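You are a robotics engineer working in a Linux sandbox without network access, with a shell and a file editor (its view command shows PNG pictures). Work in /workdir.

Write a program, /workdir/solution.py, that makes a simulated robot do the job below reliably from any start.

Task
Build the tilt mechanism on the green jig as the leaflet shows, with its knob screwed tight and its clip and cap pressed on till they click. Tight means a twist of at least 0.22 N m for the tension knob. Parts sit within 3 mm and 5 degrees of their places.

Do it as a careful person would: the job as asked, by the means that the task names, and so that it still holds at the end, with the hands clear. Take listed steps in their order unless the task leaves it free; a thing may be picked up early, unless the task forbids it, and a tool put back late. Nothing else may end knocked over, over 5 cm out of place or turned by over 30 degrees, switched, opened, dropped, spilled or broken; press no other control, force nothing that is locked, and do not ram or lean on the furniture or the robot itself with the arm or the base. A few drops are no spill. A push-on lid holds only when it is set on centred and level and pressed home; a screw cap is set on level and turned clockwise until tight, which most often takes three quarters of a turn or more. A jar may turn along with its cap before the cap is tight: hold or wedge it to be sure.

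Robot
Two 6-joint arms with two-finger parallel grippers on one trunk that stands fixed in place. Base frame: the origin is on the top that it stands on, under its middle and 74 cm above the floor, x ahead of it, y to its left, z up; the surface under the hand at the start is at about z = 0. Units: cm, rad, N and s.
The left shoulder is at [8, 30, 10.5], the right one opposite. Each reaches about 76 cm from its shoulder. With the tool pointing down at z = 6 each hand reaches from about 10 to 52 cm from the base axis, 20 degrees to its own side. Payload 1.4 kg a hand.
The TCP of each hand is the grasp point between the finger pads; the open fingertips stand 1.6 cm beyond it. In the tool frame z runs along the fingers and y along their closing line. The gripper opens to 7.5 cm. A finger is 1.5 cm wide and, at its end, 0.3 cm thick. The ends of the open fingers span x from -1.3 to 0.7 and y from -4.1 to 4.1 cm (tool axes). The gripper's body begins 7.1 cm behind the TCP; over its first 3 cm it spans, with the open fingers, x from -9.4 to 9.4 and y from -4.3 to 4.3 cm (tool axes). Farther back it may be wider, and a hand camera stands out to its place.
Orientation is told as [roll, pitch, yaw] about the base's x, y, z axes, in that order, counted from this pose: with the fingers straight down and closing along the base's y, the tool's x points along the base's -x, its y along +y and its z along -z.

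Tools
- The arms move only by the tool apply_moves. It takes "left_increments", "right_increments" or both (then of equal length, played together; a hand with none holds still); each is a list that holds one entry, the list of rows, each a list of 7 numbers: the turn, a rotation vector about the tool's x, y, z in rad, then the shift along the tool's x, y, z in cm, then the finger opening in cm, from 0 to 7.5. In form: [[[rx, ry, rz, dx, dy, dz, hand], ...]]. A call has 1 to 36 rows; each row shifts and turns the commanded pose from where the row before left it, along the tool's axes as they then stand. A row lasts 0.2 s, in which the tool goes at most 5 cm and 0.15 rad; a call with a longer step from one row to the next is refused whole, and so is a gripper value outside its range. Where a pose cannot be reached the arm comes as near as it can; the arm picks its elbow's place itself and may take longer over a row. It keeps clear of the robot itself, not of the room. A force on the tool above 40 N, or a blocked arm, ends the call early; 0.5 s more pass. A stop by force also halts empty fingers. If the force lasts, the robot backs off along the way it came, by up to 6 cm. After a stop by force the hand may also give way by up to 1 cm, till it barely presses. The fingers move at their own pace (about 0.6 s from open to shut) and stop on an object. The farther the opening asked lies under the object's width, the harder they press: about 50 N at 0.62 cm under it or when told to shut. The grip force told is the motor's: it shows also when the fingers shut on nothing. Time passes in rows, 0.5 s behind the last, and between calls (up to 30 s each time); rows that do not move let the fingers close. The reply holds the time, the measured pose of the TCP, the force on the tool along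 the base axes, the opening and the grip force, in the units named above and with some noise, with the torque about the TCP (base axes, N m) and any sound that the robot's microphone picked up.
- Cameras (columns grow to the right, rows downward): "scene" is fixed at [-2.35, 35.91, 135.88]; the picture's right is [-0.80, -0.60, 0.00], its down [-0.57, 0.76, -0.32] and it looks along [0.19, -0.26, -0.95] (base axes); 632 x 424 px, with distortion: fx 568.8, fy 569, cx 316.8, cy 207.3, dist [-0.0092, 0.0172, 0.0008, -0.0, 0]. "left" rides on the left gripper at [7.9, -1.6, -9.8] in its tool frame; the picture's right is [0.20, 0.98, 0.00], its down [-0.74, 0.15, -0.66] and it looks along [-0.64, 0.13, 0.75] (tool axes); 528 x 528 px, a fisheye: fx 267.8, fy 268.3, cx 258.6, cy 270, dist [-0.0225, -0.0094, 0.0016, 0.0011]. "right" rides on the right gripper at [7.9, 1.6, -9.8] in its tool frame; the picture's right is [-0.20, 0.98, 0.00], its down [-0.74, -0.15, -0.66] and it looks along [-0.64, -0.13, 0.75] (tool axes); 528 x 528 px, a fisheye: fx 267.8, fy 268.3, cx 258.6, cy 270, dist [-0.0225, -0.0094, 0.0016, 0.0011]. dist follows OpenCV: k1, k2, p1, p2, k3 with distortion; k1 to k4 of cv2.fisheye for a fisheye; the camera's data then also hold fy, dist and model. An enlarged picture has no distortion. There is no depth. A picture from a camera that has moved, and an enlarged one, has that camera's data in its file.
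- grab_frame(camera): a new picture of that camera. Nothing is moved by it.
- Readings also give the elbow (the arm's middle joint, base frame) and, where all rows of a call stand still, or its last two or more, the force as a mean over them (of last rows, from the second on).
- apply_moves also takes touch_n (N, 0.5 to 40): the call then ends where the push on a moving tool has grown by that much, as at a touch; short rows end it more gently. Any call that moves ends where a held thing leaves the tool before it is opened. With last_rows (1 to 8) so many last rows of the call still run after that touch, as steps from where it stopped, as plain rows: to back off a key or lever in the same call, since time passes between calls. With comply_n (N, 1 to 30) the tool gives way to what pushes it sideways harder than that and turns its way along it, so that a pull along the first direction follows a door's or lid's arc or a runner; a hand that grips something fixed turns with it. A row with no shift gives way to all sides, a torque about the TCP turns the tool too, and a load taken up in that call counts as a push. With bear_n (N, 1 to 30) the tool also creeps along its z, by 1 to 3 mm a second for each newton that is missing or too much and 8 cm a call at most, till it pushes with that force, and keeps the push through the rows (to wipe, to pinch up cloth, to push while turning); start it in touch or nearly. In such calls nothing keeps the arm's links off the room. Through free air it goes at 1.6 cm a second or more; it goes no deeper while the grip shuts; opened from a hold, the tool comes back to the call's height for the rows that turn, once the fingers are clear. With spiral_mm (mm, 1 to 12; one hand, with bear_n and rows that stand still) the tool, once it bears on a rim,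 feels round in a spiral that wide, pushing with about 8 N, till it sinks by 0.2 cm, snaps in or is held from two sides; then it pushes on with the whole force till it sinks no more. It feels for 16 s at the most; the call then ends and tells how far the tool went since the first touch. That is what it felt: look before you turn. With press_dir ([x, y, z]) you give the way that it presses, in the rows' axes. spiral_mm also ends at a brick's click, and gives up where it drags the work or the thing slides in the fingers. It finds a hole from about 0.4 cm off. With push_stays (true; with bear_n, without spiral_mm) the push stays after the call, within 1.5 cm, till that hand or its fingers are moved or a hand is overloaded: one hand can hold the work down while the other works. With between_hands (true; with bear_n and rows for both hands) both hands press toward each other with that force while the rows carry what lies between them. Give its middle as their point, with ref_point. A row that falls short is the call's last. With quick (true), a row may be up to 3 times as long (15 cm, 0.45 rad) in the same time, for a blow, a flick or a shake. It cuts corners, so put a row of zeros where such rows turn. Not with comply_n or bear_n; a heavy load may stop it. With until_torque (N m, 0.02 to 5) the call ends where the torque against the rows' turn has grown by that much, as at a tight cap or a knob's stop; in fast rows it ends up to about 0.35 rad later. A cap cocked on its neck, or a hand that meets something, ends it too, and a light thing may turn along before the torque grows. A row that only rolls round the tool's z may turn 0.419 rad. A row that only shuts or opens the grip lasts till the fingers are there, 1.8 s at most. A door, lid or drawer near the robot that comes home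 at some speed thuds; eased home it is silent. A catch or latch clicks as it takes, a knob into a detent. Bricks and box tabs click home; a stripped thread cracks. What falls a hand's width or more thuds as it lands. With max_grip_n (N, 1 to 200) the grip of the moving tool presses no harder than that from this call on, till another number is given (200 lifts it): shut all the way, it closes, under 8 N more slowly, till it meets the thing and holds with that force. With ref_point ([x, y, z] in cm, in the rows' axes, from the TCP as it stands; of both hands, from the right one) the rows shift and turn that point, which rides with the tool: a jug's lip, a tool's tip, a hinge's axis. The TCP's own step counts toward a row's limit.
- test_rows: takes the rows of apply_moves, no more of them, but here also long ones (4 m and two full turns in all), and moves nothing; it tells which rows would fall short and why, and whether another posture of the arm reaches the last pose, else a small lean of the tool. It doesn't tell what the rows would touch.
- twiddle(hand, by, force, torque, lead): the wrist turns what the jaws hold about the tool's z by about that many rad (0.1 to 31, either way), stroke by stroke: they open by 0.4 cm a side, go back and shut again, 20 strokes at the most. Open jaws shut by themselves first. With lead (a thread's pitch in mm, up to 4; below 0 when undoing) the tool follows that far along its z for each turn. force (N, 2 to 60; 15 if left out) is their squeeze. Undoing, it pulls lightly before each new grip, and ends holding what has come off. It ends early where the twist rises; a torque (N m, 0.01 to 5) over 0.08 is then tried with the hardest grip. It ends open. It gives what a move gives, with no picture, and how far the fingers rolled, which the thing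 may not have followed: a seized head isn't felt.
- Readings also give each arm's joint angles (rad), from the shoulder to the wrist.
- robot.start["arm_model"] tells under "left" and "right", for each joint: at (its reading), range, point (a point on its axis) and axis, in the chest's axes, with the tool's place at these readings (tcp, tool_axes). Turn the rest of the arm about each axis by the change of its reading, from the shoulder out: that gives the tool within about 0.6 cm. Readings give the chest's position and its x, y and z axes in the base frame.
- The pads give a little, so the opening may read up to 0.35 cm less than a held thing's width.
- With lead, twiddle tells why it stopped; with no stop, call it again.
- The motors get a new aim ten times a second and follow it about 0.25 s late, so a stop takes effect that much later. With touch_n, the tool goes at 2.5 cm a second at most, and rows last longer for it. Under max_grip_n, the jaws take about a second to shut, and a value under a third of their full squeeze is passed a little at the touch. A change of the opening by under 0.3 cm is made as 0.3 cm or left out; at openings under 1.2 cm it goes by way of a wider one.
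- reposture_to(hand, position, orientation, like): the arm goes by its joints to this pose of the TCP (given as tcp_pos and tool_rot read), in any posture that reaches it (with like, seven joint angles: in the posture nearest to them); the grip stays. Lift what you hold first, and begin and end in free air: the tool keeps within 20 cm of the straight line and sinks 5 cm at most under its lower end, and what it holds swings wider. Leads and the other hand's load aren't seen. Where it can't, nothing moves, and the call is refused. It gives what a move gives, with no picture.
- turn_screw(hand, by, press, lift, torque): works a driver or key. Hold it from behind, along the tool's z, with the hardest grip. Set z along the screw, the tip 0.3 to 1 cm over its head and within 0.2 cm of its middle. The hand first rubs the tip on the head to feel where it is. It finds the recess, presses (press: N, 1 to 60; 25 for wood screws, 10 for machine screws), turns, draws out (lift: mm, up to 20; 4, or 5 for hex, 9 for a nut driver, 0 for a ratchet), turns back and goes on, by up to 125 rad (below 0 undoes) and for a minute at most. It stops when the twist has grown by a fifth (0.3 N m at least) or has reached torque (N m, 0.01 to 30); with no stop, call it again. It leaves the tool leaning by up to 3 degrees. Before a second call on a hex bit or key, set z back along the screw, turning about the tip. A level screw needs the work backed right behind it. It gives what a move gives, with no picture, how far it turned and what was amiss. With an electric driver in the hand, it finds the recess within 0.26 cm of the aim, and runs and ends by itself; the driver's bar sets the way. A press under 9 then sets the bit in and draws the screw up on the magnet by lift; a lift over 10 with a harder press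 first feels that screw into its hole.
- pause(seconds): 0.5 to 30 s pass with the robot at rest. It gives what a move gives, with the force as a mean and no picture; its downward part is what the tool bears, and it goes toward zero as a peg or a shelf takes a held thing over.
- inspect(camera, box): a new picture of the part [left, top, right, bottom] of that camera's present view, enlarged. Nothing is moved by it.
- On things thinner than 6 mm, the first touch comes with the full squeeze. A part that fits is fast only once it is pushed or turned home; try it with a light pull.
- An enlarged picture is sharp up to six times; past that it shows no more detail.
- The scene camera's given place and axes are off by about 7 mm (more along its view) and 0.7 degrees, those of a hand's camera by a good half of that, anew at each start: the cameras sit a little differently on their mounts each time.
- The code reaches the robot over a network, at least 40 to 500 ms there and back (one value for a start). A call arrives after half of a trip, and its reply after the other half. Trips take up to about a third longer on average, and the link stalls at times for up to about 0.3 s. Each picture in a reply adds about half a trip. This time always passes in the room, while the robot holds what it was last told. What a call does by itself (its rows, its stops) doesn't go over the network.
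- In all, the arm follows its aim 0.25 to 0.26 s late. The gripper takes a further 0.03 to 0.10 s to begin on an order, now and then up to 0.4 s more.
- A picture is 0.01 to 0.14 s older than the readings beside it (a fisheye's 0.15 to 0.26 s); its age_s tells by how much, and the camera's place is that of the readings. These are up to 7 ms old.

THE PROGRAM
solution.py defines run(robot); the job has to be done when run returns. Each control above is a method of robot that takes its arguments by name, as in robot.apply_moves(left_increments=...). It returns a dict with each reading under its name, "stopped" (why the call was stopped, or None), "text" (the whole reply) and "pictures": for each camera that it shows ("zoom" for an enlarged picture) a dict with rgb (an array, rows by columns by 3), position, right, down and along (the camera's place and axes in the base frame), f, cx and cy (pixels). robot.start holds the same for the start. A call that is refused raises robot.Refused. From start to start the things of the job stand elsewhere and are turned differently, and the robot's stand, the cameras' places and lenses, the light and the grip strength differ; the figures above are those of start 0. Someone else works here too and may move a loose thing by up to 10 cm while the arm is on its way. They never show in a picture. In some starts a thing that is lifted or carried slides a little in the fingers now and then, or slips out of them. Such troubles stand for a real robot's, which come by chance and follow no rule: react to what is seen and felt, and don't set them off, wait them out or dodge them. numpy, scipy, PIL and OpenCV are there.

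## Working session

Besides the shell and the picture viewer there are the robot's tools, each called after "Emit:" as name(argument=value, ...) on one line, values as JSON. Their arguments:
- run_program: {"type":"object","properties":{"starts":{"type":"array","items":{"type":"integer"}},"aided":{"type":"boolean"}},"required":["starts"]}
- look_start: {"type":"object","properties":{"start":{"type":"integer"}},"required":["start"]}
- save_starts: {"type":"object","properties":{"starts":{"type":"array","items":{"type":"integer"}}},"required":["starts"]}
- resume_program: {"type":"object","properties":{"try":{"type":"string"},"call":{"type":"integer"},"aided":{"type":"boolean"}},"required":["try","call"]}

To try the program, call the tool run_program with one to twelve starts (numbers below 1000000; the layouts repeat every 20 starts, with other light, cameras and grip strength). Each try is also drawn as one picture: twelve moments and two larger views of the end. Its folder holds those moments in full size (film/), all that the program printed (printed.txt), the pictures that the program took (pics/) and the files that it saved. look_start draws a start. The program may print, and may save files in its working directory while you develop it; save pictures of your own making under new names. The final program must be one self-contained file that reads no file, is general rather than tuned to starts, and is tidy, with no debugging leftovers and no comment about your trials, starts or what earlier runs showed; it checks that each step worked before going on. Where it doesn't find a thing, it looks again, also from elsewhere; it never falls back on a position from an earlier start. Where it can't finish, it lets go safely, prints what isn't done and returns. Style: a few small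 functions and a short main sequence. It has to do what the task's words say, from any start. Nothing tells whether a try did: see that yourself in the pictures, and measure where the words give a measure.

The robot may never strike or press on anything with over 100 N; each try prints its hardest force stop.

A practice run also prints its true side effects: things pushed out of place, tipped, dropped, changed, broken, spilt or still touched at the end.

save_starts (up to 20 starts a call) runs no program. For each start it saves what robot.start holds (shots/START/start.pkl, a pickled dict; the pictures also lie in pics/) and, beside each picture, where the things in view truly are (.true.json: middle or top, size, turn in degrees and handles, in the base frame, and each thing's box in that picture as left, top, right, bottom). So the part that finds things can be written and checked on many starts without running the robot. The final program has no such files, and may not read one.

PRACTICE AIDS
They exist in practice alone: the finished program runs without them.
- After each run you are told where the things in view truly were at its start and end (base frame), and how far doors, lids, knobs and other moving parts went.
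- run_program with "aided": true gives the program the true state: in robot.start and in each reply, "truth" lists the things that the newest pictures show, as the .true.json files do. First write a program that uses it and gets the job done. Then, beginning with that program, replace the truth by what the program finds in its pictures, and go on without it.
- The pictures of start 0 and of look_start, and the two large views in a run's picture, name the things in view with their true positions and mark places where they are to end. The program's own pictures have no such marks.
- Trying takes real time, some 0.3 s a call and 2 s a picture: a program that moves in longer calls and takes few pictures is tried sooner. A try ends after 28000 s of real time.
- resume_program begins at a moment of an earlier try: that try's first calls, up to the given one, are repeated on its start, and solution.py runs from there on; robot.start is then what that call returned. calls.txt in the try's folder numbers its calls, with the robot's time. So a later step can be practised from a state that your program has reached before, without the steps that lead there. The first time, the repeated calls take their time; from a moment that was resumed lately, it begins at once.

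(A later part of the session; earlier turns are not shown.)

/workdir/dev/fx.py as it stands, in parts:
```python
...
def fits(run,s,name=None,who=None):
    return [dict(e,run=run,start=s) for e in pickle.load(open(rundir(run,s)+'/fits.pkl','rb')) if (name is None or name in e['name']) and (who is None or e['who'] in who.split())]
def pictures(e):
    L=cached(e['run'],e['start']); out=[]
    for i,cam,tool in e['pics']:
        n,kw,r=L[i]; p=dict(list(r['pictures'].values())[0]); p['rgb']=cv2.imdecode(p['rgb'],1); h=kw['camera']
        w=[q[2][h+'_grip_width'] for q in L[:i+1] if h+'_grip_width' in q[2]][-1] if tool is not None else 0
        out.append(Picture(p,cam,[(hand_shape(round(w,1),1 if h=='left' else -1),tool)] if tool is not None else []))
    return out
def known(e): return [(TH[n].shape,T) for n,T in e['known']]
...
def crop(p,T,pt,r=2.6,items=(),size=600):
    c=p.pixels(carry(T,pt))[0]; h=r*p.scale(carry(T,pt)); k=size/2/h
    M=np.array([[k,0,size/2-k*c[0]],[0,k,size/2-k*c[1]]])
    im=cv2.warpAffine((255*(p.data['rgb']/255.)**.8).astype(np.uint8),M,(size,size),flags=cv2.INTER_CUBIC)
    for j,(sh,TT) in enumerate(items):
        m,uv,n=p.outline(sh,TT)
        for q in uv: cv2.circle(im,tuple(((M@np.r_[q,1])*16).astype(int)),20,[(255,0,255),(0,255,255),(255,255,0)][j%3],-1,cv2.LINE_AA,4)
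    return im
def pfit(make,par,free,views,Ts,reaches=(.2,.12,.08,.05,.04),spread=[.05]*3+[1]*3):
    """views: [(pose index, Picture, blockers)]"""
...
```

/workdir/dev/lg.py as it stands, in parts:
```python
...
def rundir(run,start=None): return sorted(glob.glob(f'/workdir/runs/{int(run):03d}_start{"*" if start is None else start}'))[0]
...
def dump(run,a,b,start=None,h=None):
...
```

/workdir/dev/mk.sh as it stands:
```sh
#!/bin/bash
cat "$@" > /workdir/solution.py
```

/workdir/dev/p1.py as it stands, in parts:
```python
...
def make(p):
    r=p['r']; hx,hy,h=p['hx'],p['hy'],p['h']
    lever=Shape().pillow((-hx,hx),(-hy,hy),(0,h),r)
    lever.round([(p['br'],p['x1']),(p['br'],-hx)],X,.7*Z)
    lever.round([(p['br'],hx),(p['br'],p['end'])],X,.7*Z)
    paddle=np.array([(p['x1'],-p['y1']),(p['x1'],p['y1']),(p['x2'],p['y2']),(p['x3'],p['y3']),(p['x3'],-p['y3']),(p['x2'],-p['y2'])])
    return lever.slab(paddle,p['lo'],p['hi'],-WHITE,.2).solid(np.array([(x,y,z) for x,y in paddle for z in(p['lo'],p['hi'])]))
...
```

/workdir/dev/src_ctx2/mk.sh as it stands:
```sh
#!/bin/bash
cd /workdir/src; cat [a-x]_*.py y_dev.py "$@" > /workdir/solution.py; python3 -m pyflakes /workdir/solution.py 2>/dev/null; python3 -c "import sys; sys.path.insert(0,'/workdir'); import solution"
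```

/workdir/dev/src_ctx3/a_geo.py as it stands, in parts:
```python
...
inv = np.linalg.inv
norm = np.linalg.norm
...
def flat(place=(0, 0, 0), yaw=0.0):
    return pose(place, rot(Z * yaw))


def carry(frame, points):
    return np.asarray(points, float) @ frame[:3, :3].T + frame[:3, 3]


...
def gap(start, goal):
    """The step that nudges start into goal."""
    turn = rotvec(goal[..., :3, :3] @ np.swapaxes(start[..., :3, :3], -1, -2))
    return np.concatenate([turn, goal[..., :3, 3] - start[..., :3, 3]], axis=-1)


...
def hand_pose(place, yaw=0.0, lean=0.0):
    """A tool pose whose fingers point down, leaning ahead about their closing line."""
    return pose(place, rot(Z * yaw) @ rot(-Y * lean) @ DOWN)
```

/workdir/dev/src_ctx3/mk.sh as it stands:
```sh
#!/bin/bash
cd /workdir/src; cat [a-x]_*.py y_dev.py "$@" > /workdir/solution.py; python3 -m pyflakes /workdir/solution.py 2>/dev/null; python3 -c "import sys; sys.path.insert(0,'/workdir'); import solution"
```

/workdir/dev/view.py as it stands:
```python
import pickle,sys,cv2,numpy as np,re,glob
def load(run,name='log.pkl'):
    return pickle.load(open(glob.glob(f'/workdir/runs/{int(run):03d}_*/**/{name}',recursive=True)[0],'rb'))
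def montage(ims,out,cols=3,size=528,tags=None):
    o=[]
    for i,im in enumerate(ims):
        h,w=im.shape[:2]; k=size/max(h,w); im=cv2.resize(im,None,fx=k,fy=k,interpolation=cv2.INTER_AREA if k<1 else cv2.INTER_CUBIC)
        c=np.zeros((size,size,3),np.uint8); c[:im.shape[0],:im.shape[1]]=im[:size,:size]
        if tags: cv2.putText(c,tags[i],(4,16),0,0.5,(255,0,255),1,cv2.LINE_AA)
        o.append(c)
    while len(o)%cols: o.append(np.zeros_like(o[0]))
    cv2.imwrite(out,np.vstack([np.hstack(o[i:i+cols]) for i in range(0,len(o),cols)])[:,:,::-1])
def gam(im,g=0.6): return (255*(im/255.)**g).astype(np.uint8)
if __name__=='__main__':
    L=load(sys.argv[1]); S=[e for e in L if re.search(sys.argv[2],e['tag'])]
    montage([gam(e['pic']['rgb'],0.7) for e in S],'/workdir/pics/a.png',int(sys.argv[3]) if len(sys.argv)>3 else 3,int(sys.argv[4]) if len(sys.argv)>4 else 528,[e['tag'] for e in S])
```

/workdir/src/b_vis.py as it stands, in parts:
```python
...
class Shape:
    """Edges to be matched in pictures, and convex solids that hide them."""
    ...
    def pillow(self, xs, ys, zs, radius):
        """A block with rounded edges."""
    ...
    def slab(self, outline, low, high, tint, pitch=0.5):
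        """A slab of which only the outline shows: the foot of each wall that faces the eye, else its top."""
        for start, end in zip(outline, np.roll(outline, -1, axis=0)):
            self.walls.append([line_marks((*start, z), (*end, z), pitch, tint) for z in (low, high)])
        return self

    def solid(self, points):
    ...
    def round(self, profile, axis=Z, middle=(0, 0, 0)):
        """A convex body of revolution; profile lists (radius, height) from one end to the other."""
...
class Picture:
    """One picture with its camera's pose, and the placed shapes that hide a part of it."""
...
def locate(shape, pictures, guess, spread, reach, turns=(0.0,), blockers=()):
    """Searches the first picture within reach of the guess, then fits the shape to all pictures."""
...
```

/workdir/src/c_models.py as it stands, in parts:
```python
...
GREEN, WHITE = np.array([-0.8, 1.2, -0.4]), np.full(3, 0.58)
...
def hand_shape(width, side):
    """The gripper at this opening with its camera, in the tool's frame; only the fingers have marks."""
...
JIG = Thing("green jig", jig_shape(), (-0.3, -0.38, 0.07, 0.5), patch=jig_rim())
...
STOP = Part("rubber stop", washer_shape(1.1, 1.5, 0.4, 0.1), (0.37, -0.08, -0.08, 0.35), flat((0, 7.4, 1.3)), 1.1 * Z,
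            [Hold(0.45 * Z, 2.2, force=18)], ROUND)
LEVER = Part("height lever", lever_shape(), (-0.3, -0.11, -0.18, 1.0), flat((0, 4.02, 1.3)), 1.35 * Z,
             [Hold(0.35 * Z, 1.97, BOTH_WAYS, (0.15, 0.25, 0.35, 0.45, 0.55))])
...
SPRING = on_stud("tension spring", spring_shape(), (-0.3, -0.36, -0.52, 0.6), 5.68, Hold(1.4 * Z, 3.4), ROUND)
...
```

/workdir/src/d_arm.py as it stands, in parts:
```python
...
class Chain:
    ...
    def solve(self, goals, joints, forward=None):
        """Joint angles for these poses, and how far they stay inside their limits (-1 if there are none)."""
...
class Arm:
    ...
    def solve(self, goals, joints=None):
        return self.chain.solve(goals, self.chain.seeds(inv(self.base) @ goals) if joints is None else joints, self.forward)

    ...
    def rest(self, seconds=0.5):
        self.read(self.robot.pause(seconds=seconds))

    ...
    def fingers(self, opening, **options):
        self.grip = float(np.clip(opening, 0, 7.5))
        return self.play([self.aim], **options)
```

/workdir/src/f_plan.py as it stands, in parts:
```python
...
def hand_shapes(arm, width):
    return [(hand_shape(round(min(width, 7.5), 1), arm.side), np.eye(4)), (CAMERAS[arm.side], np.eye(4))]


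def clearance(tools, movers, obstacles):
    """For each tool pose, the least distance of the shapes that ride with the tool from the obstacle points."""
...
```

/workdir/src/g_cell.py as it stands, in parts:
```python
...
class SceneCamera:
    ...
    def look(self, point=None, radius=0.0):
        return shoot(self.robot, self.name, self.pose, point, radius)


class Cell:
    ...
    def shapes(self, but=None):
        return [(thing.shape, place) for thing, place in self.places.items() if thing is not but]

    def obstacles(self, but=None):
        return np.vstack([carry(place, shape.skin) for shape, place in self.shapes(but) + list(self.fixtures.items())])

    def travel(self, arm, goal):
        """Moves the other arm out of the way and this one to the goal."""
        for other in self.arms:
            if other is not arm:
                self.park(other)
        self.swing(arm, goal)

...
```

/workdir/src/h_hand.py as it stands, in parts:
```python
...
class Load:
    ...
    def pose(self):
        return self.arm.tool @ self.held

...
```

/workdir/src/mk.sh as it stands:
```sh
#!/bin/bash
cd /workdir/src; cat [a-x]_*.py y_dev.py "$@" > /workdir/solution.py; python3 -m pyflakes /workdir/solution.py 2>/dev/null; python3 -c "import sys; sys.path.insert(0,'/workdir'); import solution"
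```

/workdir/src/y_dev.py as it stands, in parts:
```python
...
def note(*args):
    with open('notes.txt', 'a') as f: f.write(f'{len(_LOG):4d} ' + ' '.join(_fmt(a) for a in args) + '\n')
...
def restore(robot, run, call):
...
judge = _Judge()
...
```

View /workdir/pics/a.png

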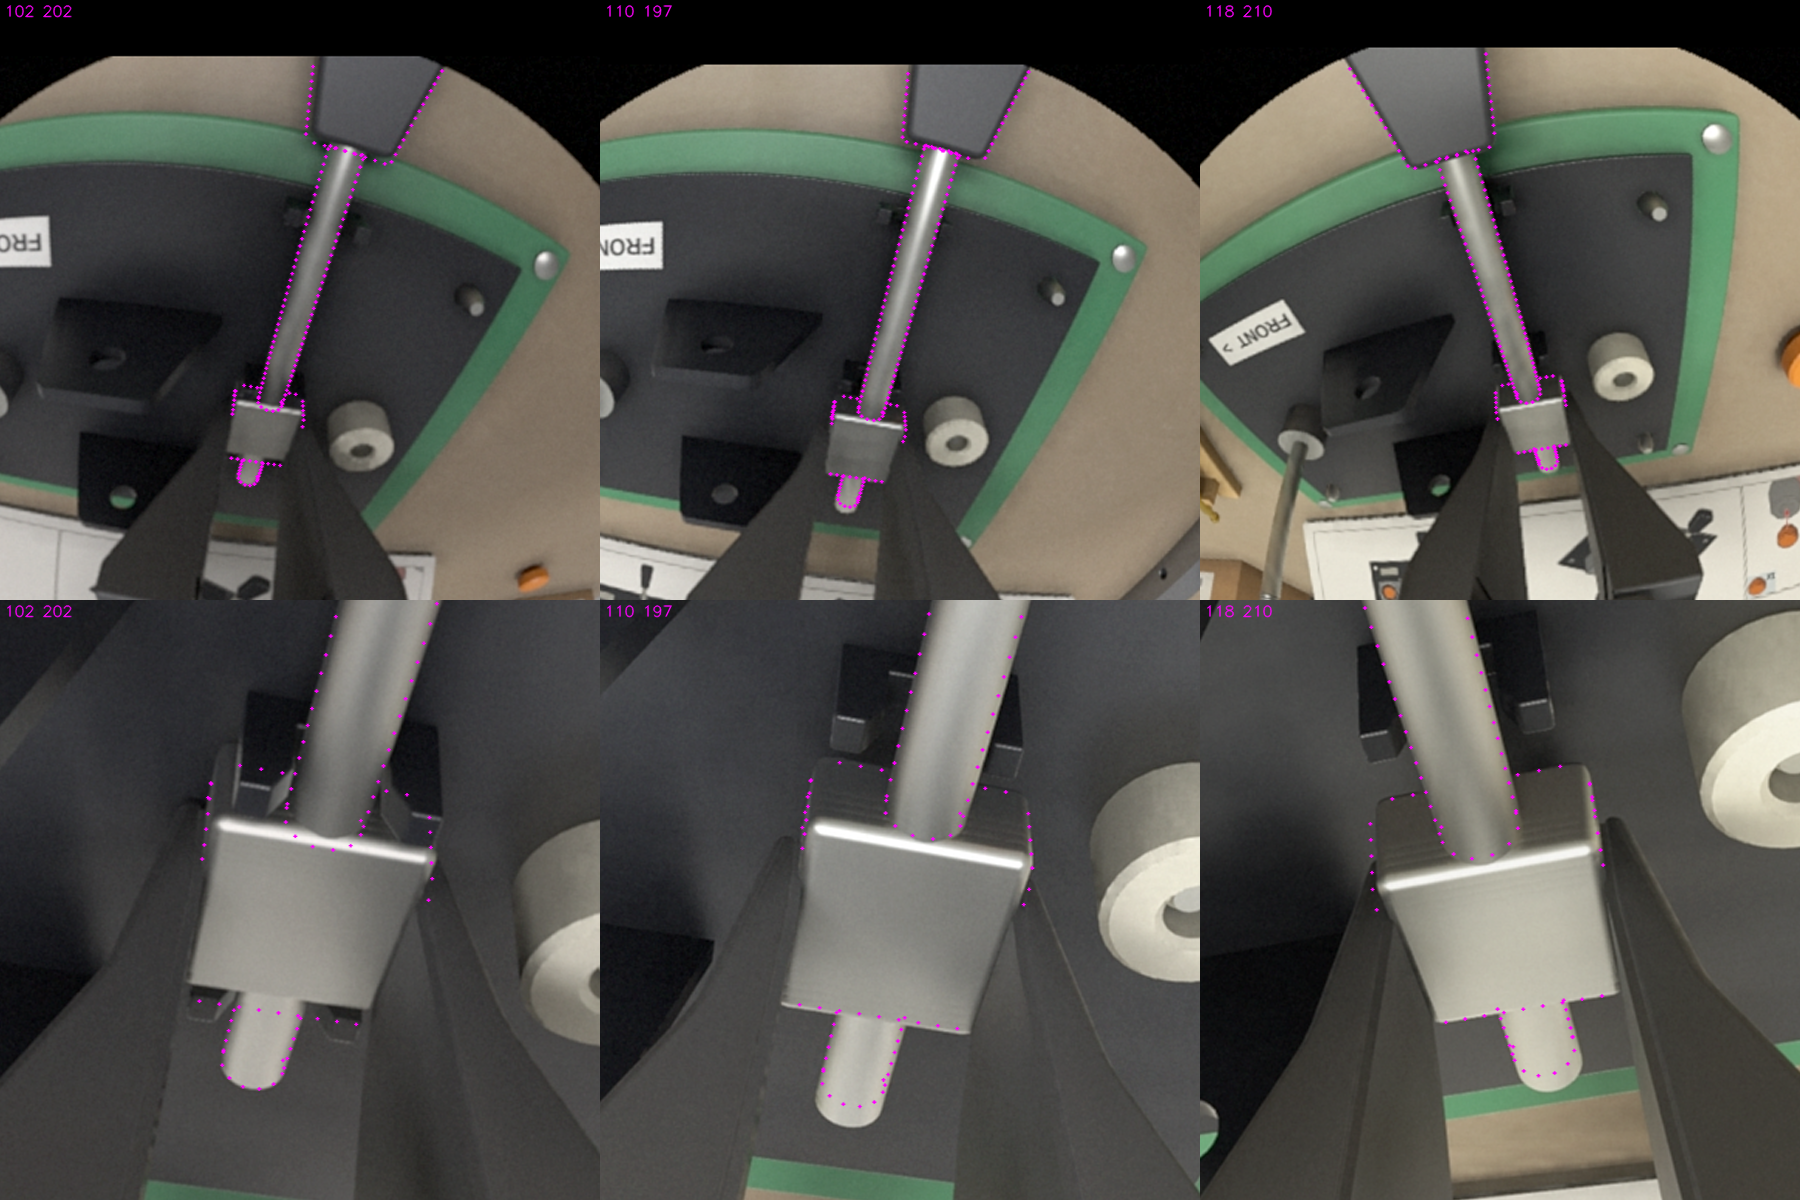

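```bash
cd /workdir/src; grep CHECKPOINT ../runs/020_start110/notes.txt | tr '\n' ';'; cat > z_res.py <<'E'

def job(robot):
    cell, = restore(robot, '020_start110', 212)
    out = []
    for arm in cell.arms:
        arm.fingers(7.5)
        bearing = np.arctan2(*-carry(arm.base, arm.chain.points[0])[1::-1])
        for yaw, lean, up in ((0, 0.5, -0.6), (0, 0.1, -0.25), (-0.8 * arm.side, 0.3, -0.3), (0.8 * arm.side, 0.3, -0.3), (-0.9 * arm.side, 0.55, -0.25)):
            axes = hand_pose(Z, bearing + yaw, lean)[:3, :3]
            ray = axes @ (up, 0, 1.0); ray /= norm(ray)
            for dist in (19, 22, 25, 28):
                tool = pose(np.array([-1, 4, 2.]) - ray * dist - axes @ arm.given_mount[:3, 3], axes)
                if arm.solve(tool)[1] > 0.08 and tool[2, 3] > 7 and clearance([tool], hand_shapes(arm, 7.5), cell.obstacles())[0] > 2: break
            else:
                continue
            cell.travel(arm, tool); arm.rest()
            pics = [arm.look(), arm.look(np.array([0, 4, 2.]), 5), arm.look(np.array([-10, 4, 2.]), 6)]
            fit = locate(JIG.shape, pics, np.eye(4), [0.03] * 3 + [1.0] * 3, 1.0, blockers=cell.shapes(JIG))
            note("view", arm.name, yaw, lean, dist, fit.share, gap(np.eye(4), fit.pose), judge(LEVER))
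            out.append([(p.data, inv(fit.pose) @ p.pose, inv(fit.pose) @ arm.tool, arm.side) for p in pics])
    _pk.dump(out, open('photos.pkl', 'wb'))
E
./mk.sh z_res.py
```

```text
  91 CHECKPOINT rubber stop; 109 CHECKPOINT rubber stop held; 134 CHECKPOINT height lever; 187 CHECKPOINT height lever held; 212 CHECKPOINT rocker housing; 228 CHECKPOINT rocker housing held; 406 CHECKPOINT pivot pin; 422 CHECKPOINT pivot pin held; 480 CHECKPOINT pin clip; 497 CHECKPOINT pin clip held; 539 CHECKPOINT spring cup; 561 CHECKPOINT spring cup held; 598 CHECKPOINT tension spring; 618 CHECKPOINT tension spring held; 672 CHECKPOINT thrust disc; 692 CHECKPOINT thrust disc held; 720 CHECKPOINT tension knob; 738 CHECKPOINT tension knob held; 889 CHECKPOINT knob cap; 909 CHECKPOINT knob cap held;
```

Emit:
resume_program(try="020_start110", call=212, aided=true)

```text
start 110: the program ran to its end; ended at 391 s after 33 calls; force stops 0; side effects: none; picture: runs/022_start110/film.png
truly, at the start (base frame, cm): rubber stop middle [22.7, 30.0, 0.7], turned -92.0 degrees; height lever middle [49.1, 53.2, 0.7], turned 77.0 degrees; rocker housing middle [50.3, 40.9, 2.6], turned 8.0 degrees; pivot pin middle [44.5, -15.7, 2.6], turned -112.0 degrees; spring cup middle [34.3, -33.9, 0.6], turned -102.0 degrees; tension spring middle [21.7, -13.2, 2.0], turned 133.0 degrees; thrust disc middle [22.8, 8.6, 0.5], turned -171.0 degrees; pin clip middle [42.8, -20.3, 3.8], turned -112.0 degrees; tension knob middle [59.3, -19.4, 1.5], turned 76.0 degrees; knob cap middle [24.8, 15.6, 0.9], turned -63.0 degrees; pin rest middle [43.7, -18.1, 1.4], turned -112.0 degrees; mounting plate middle [41.4, 8.0, 6.6], turned -90.0 degrees; stock box middle [68.9, -38.0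, 5.0], turned -92.0 degrees; tilt mechanism leaflet middle [65.7, 11.1, 13.3], turned -91.0 degrees; stock box middle [69.9, 55.0, 4.5], turned -87.0 degrees
truly, at the end (base frame, cm): rubber stop middle [41.4, 15.4, 2.0], turned -153.0 degrees; height lever middle [36.0, 12.0, 2.0], turned -90.0 degrees; rocker housing middle [50.3, 40.9, 2.6], turned 8.0 degrees; pivot pin middle [44.5, -15.7, 2.6], turned -112.0 degrees; spring cup middle [34.3, -33.9, 0.6], turned -102.0 degrees; tension spring middle [21.7, -13.2, 2.0], turned 133.0 degrees; thrust disc middle [22.8, 8.6, 0.5], turned -171.0 degrees; pin clip middle [42.8, -20.3, 3.8], turned -112.0 degrees; tension knob middle [59.3, -19.4, 1.5], turned 76.0 degrees; knob cap middle [24.8, 15.6, 0.9], turned -63.0 degrees; mounting plate middle [41.4, 8.0, 6.6], turned -90.0 degrees; pin rest middle [43.7, -18.1, 1.4], turned -112.0 degrees; tilt mechanism leaflet middle [65.7, 11.1, 13.3], turned -91.0 degrees
```

```bash
cd /workdir/dev; cut -c1-200 ../runs/022_start110/notes.txt; cat > p3.py <<'E'
from p1 import *
P=[[Picture(d,c,[(hand_shape(7.5,sd),tl)]) for d,c,tl,sd in v] for v in pickle.load(open(rundir(22)+'/photos.pkl','rb'))]
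T=flat((0,4,1.3))
if __name__=='__main__':
  par=dict(par,r=.15,hx=1.15,hy=1.1,end=3.15)
  ims=[crop(v[1],T,(0,0,.7),3.6,[(make(par),T)]) for v in P]+[crop(v[2],T,(-11,0,.7),4,[(make(par),T)]) for v in P]
  montage(ims,'/workdir/pics/a.png',len(P),1800//len(P))
E
python3 p3.py
```

```text
 218 view left 0 0.50 22 0.74 [-0.00 -0.23 0.37 0.09 0.07 -0.11] TRUE [-5.40 4.00 2.00] yaw -90.0 tilt 0
 223 view left 0 0.10 19 0.91 [-0.07 0.01 -0.13 -0.20 0.05 -0.40] TRUE [-5.40 4.00 2.00] yaw -90.0 tilt 0
 228 view left -0.80 0.30 19 0.65 [-0.34 0.27 -0.10 -0.04 0.05 -0.29] TRUE [-5.40 4.00 2.00] yaw -90.0 tilt 0
 233 view left 0.80 0.30 19 0.92 [0.37 0.06 0.01 -0.16 0.09 -0.26] TRUE [-5.40 4.00 2.00] yaw -90.0 tilt 0
 238 view left -0.90 0.55 19 0.57 [-0.47 -0.03 0.29 0.01 0.03 -0.26] TRUE [-5.40 4.00 2.00] yaw -90.0 tilt 0
 245 view right 0 0.50 28 0.90 [0.49 -0.14 0.16 0.09 0.03 0.01] TRUE [-5.40 4.00 2.00] yaw -90.0 tilt 0
 245 real time 168.73 cpu 4.66
```

View /workdir/pics/a.png

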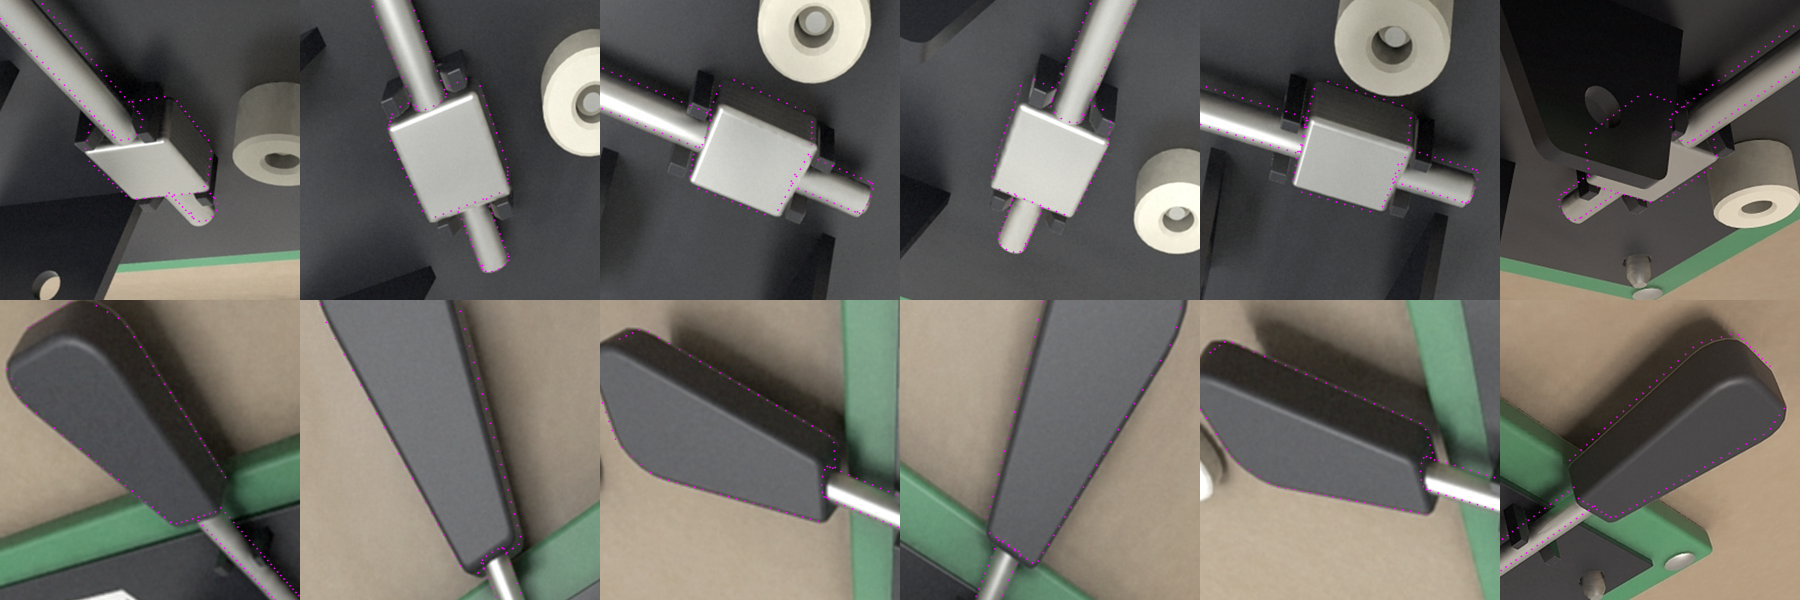

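```bash
cd /workdir/dev; cat > p4.py <<'E'
from p3 import *
def make(p):
    lever=Shape().pillow((-p['xa'],p['xb']),(-p['hy'],p['hy']),(0,p['h']),p['r'])
    lever.round([(p['br'],p['x1']),(p['br'],-1.22)],X,p['bz']*Z)
    lever.round([(p['br'],1.22),(p['br'],p['end'])],X,p['bz']*Z)
    paddle=np.array([(p['x1'],-p['y1']),(p['x1'],p['y1']),(p['x2'],p['y2']),(p['x3'],p['y3']),(p['x3'],-p['y3']),(p['x2'],-p['y2'])])
    return lever.slab(paddle,p['lo'],p['hi'],-WHITE,.2).solid(np.array([(x,y,z) for x,y in paddle for z in(p['lo'],p['hi'])]))
par=dict(r=.13,xa=1.22,xb=1.22,hy=1.1,h=1.4,br=.39,bz=.8,end=3.15,x1=-9.13,y1=.87,x2=-13.27,y2=1.45,x3=-13.95,y3=.92,lo=.05,hi=1.25)
if __name__=='__main__':
  cheeks=[(JIG.shape,np.eye(4)),(STOP.shape,STOP.seat)]
  views=[(0,p,cheeks) for v in P for p in v[1:]]
  par,(T,)=pfit(make,par,'r xa xb hy h br bz end x1 y1 x2 y2 x3 y3 lo hi'.split(),views,[T],spread=[.001,.001,.02,.001,.1,.001],reaches=(.2,.15,.12,.08,.05,.04))
  print(fmt(gap(flat((0,4,1.3)),T)))
  montage([crop(v[1],T,(0,0,.7),3.4,[(make(par),T)]) for v in P],'/workdir/pics/a.png',3,600)
E
python3 p4.py | grep -v ^skip
```

```text
r=0.265(0.04) xa=1.285(0.02) xb=1.289(0.02) hy=1.085(0.01) h=1.361(0.01) br=0.398(0.00) bz=0.846(0.00) end=3.045(0.02) x1=-9.109(0.02) y1=0.893(0.02) x2=-13.333(0.06) y2=1.482(0.02) x3=-13.941(0.01) y3=0.986(0.06) lo=0.205(0.02) hi=1.320(0.02) share [0.71 0.65 0.41 0.39 0.53 0.48 0.7  0.65 0.71 0.53 0.84 0.7 ]
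[-0.00 0.01 -0.21 -0.00 0.00 0.00]
```

View /workdir/pics/a.png

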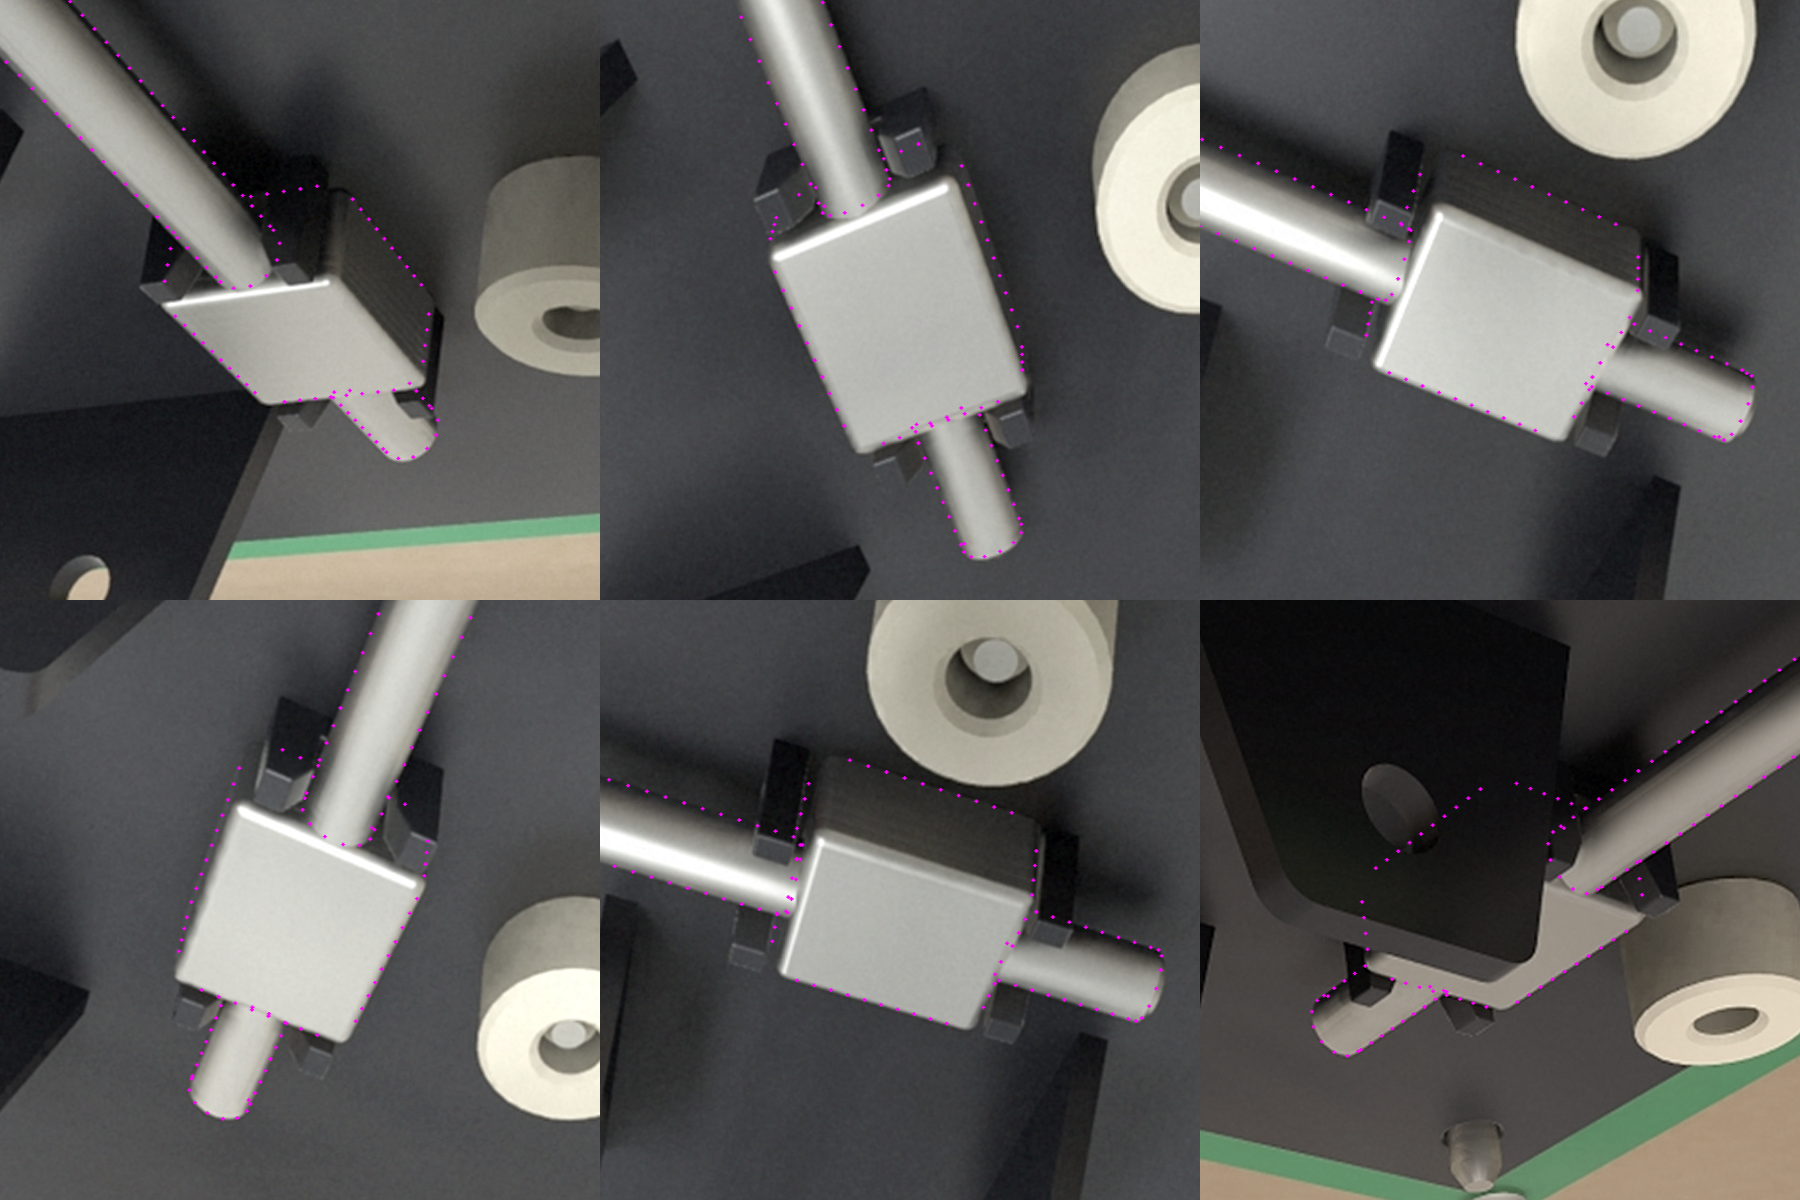

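```bash
cd /workdir/dev; cat > p5.py <<'E'
from p4 import *
E=[(e,[j for j in fits(20,s,'jig') if j['call']==c][0]) for s,cs in ((102,(180,185,190,202)),(110,(192,197,207)),(118,(204,210,216,238,260,346))) for c in cs for e in [[e for e in fits(20,s,'lever','refit') if e['call']==c][-1]]]
PP=[pictures(e) for e,j in E]
base=dict(r=.14,xa=1.25,xb=1.25,hy=1.1,h=1.4,br=.4,bz=.85,end=3.08,x1=-9.11,y1=.89,x2=-13.33,y2=1.47,x3=-13.94,y3=.98,lo=.2,hi=1.32)
for ch in ({},dict(hy=1.08,br=.39),dict(xa=1.2,xb=1.2),dict(bz=.8),dict(bz=.9,hi=1.38)):
    sh=make({**base,**ch}); out=[]
    for (e,j),pp in zip(E,PP):
        f=locate(sh,pp,e['fit'],[.02,.02,.02,.5,.5,.5],.6,blockers=known(e))
        out.append(np.r_[carry(inv(j['fit'])@f.pose,[-5.4,0,.7])-(np.array(e['truth']['height lever']['centre'])-e['jig']),f.share])
    print(ch); print(np.array(out).T.round(2))
E
python3 p5.py
```

```text
{}
[[ 0.18  0.2   0.02  0.02  0.09  0.15  0.11  0.1  -0.03 -0.02  0.02  0.14 -0.03]
 [ 0.07  0.1   0.06 -0.    0.06  0.09  0.    0.06  0.02  0.1   0.03  0.08  0.04]
 [-0.13 -0.05  0.04  0.1   0.01 -0.   -0.07 -0.16 -0.    0.05  0.06 -0.04  0.08]
 [ 0.75  0.72  0.75  0.59  0.79  0.75  0.66  0.78  0.72  0.75  0.74  0.76  0.73]]
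{'hy': 1.08, 'br': 0.39}
[[ 0.02  0.04  0.02  0.02 -0.07 -0.   -0.06 -0.3   0.12 -0.02  0.03 -0.27 -0.03]
 [ 0.04  0.08  0.04  0.01  0.03  0.06 -0.03  0.11 -0.01  0.1   0.02  0.13  0.04]
 [ 0.04  0.05  0.09  0.06  0.18  0.18  0.11  0.17 -0.13  0.07  0.05  0.28  0.08]
 [ 0.71  0.75  0.71  0.67  0.79  0.78  0.65  0.73  0.71  0.76  0.73  0.7   0.75]]
{'xa': 1.2, 'xb': 1.2}
[[ 0.02  0.2   0.18  0.02  0.09  0.16  0.11  0.09 -0.02 -0.01  0.04  0.   -0.03]
 [ 0.06  0.11  0.08  0.01  0.06  0.09 -0.    0.06  0.02  0.1   0.03  0.1   0.04]
 [-0.03 -0.07 -0.08  0.04  0.05  0.05 -0.04 -0.13 -0.    0.06  0.06  0.08  0.09]
 [ 0.75  0.78  0.81  0.67  0.81  0.78  0.65  0.82  0.75  0.76  0.77  0.76  0.72]]
{'bz': 0.8}
[[ 0.03  0.2   0.02  0.16  0.09  0.16  0.11  0.09  0.11 -0.03  0.02  0.13 -0.04]
 [ 0.04  0.1   0.04  0.03  0.06  0.09  0.    0.05 -0.01  0.09  0.02  0.09  0.04]
 [ 0.06 -0.02  0.15 -0.02  0.02  0.01 -0.06 -0.16 -0.11  0.05  0.06  0.05  0.09]
 [ 0.7   0.73  0.68  0.61  0.77  0.76  0.67  0.77  0.77  0.73  0.74  0.72  0.73]]
{'bz': 0.9, 'hi': 1.38}
[[ 0.02  0.04  0.03  0.02  0.09  0.15  0.11  0.1  -0.02 -0.01  0.03  0.   -0.03]
 [ 0.05  0.09  0.05  0.01  0.06  0.09 -0.    0.06  0.02  0.1   0.03  0.1   0.04]
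 [-0.08 -0.01  0.   -0.01 -0.   -0.   -0.1  -0.19 -0.05  0.01  0.01  0.02  0.03]
 [ 0.76  0.76  0.76  0.68  0.79  0.76  0.68  0.81  0.76  0.77  0.77  0.75  0.74]]
```

```bash
cd /workdir/dev; python3 - <<'E'
from fx import *
ims=[];tags=[]
es=[e for e in fits(20,110,'spring') if e['name']=='tension spring' and e['pics'][0][2] is not None]
print([(e['call'],e['who'],round(e['share'],2)) for e in es]); print(es[0]['truth']['tension spring'])
seen=set()
for e in es:
    if e['call'] in seen: continue
    seen.add(e['call'])
    p=max(pictures(e),key=lambda p:p.data['f'])
    ims.append(crop(p,e['fit'],(0,0,2),3.6,[(SPRING.shape,e['fit'])])); tags.append(f"{e['call']} {e['who']}")
ims=ims[:4]+ims[-2:]; tags=tags[:4]+tags[-2:]
montage(ims,'/workdir/pics/a.png',3,600,tags)
E
```

```text
[(605, 'examine', np.float64(0.61)), (606, 'examine', np.float64(0.62)), (609, 'sight', np.float64(0.64)), (618, 'refit', np.float64(0.55)), (618, 'refit', np.float64(0.59)), (623, 'refit', np.float64(0.59)), (623, 'refit', np.float64(0.66)), (628, 'refit', np.float64(0.67)), (628, 'refit', np.float64(0.67)), (638, 'refit', np.float64(0.63)), (638, 'refit', np.float64(0.6)), (645, 'refit', np.float64(0.59)), (645, 'refit', np.float64(0.63)), (667, 'refit', np.float64(0.5)), (667, 'refit', np.float64(0.55)), (672, 'sight', np.float64(0.72))]
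{'name': 'tension spring', 'centre': [21.7, -13.2, 2.0], 'size': [3.4, 3.4, 4.0], 'yaw': 133.0, 'tilt': 0, 'foot_top_z': [0.0, 4.0]}
```

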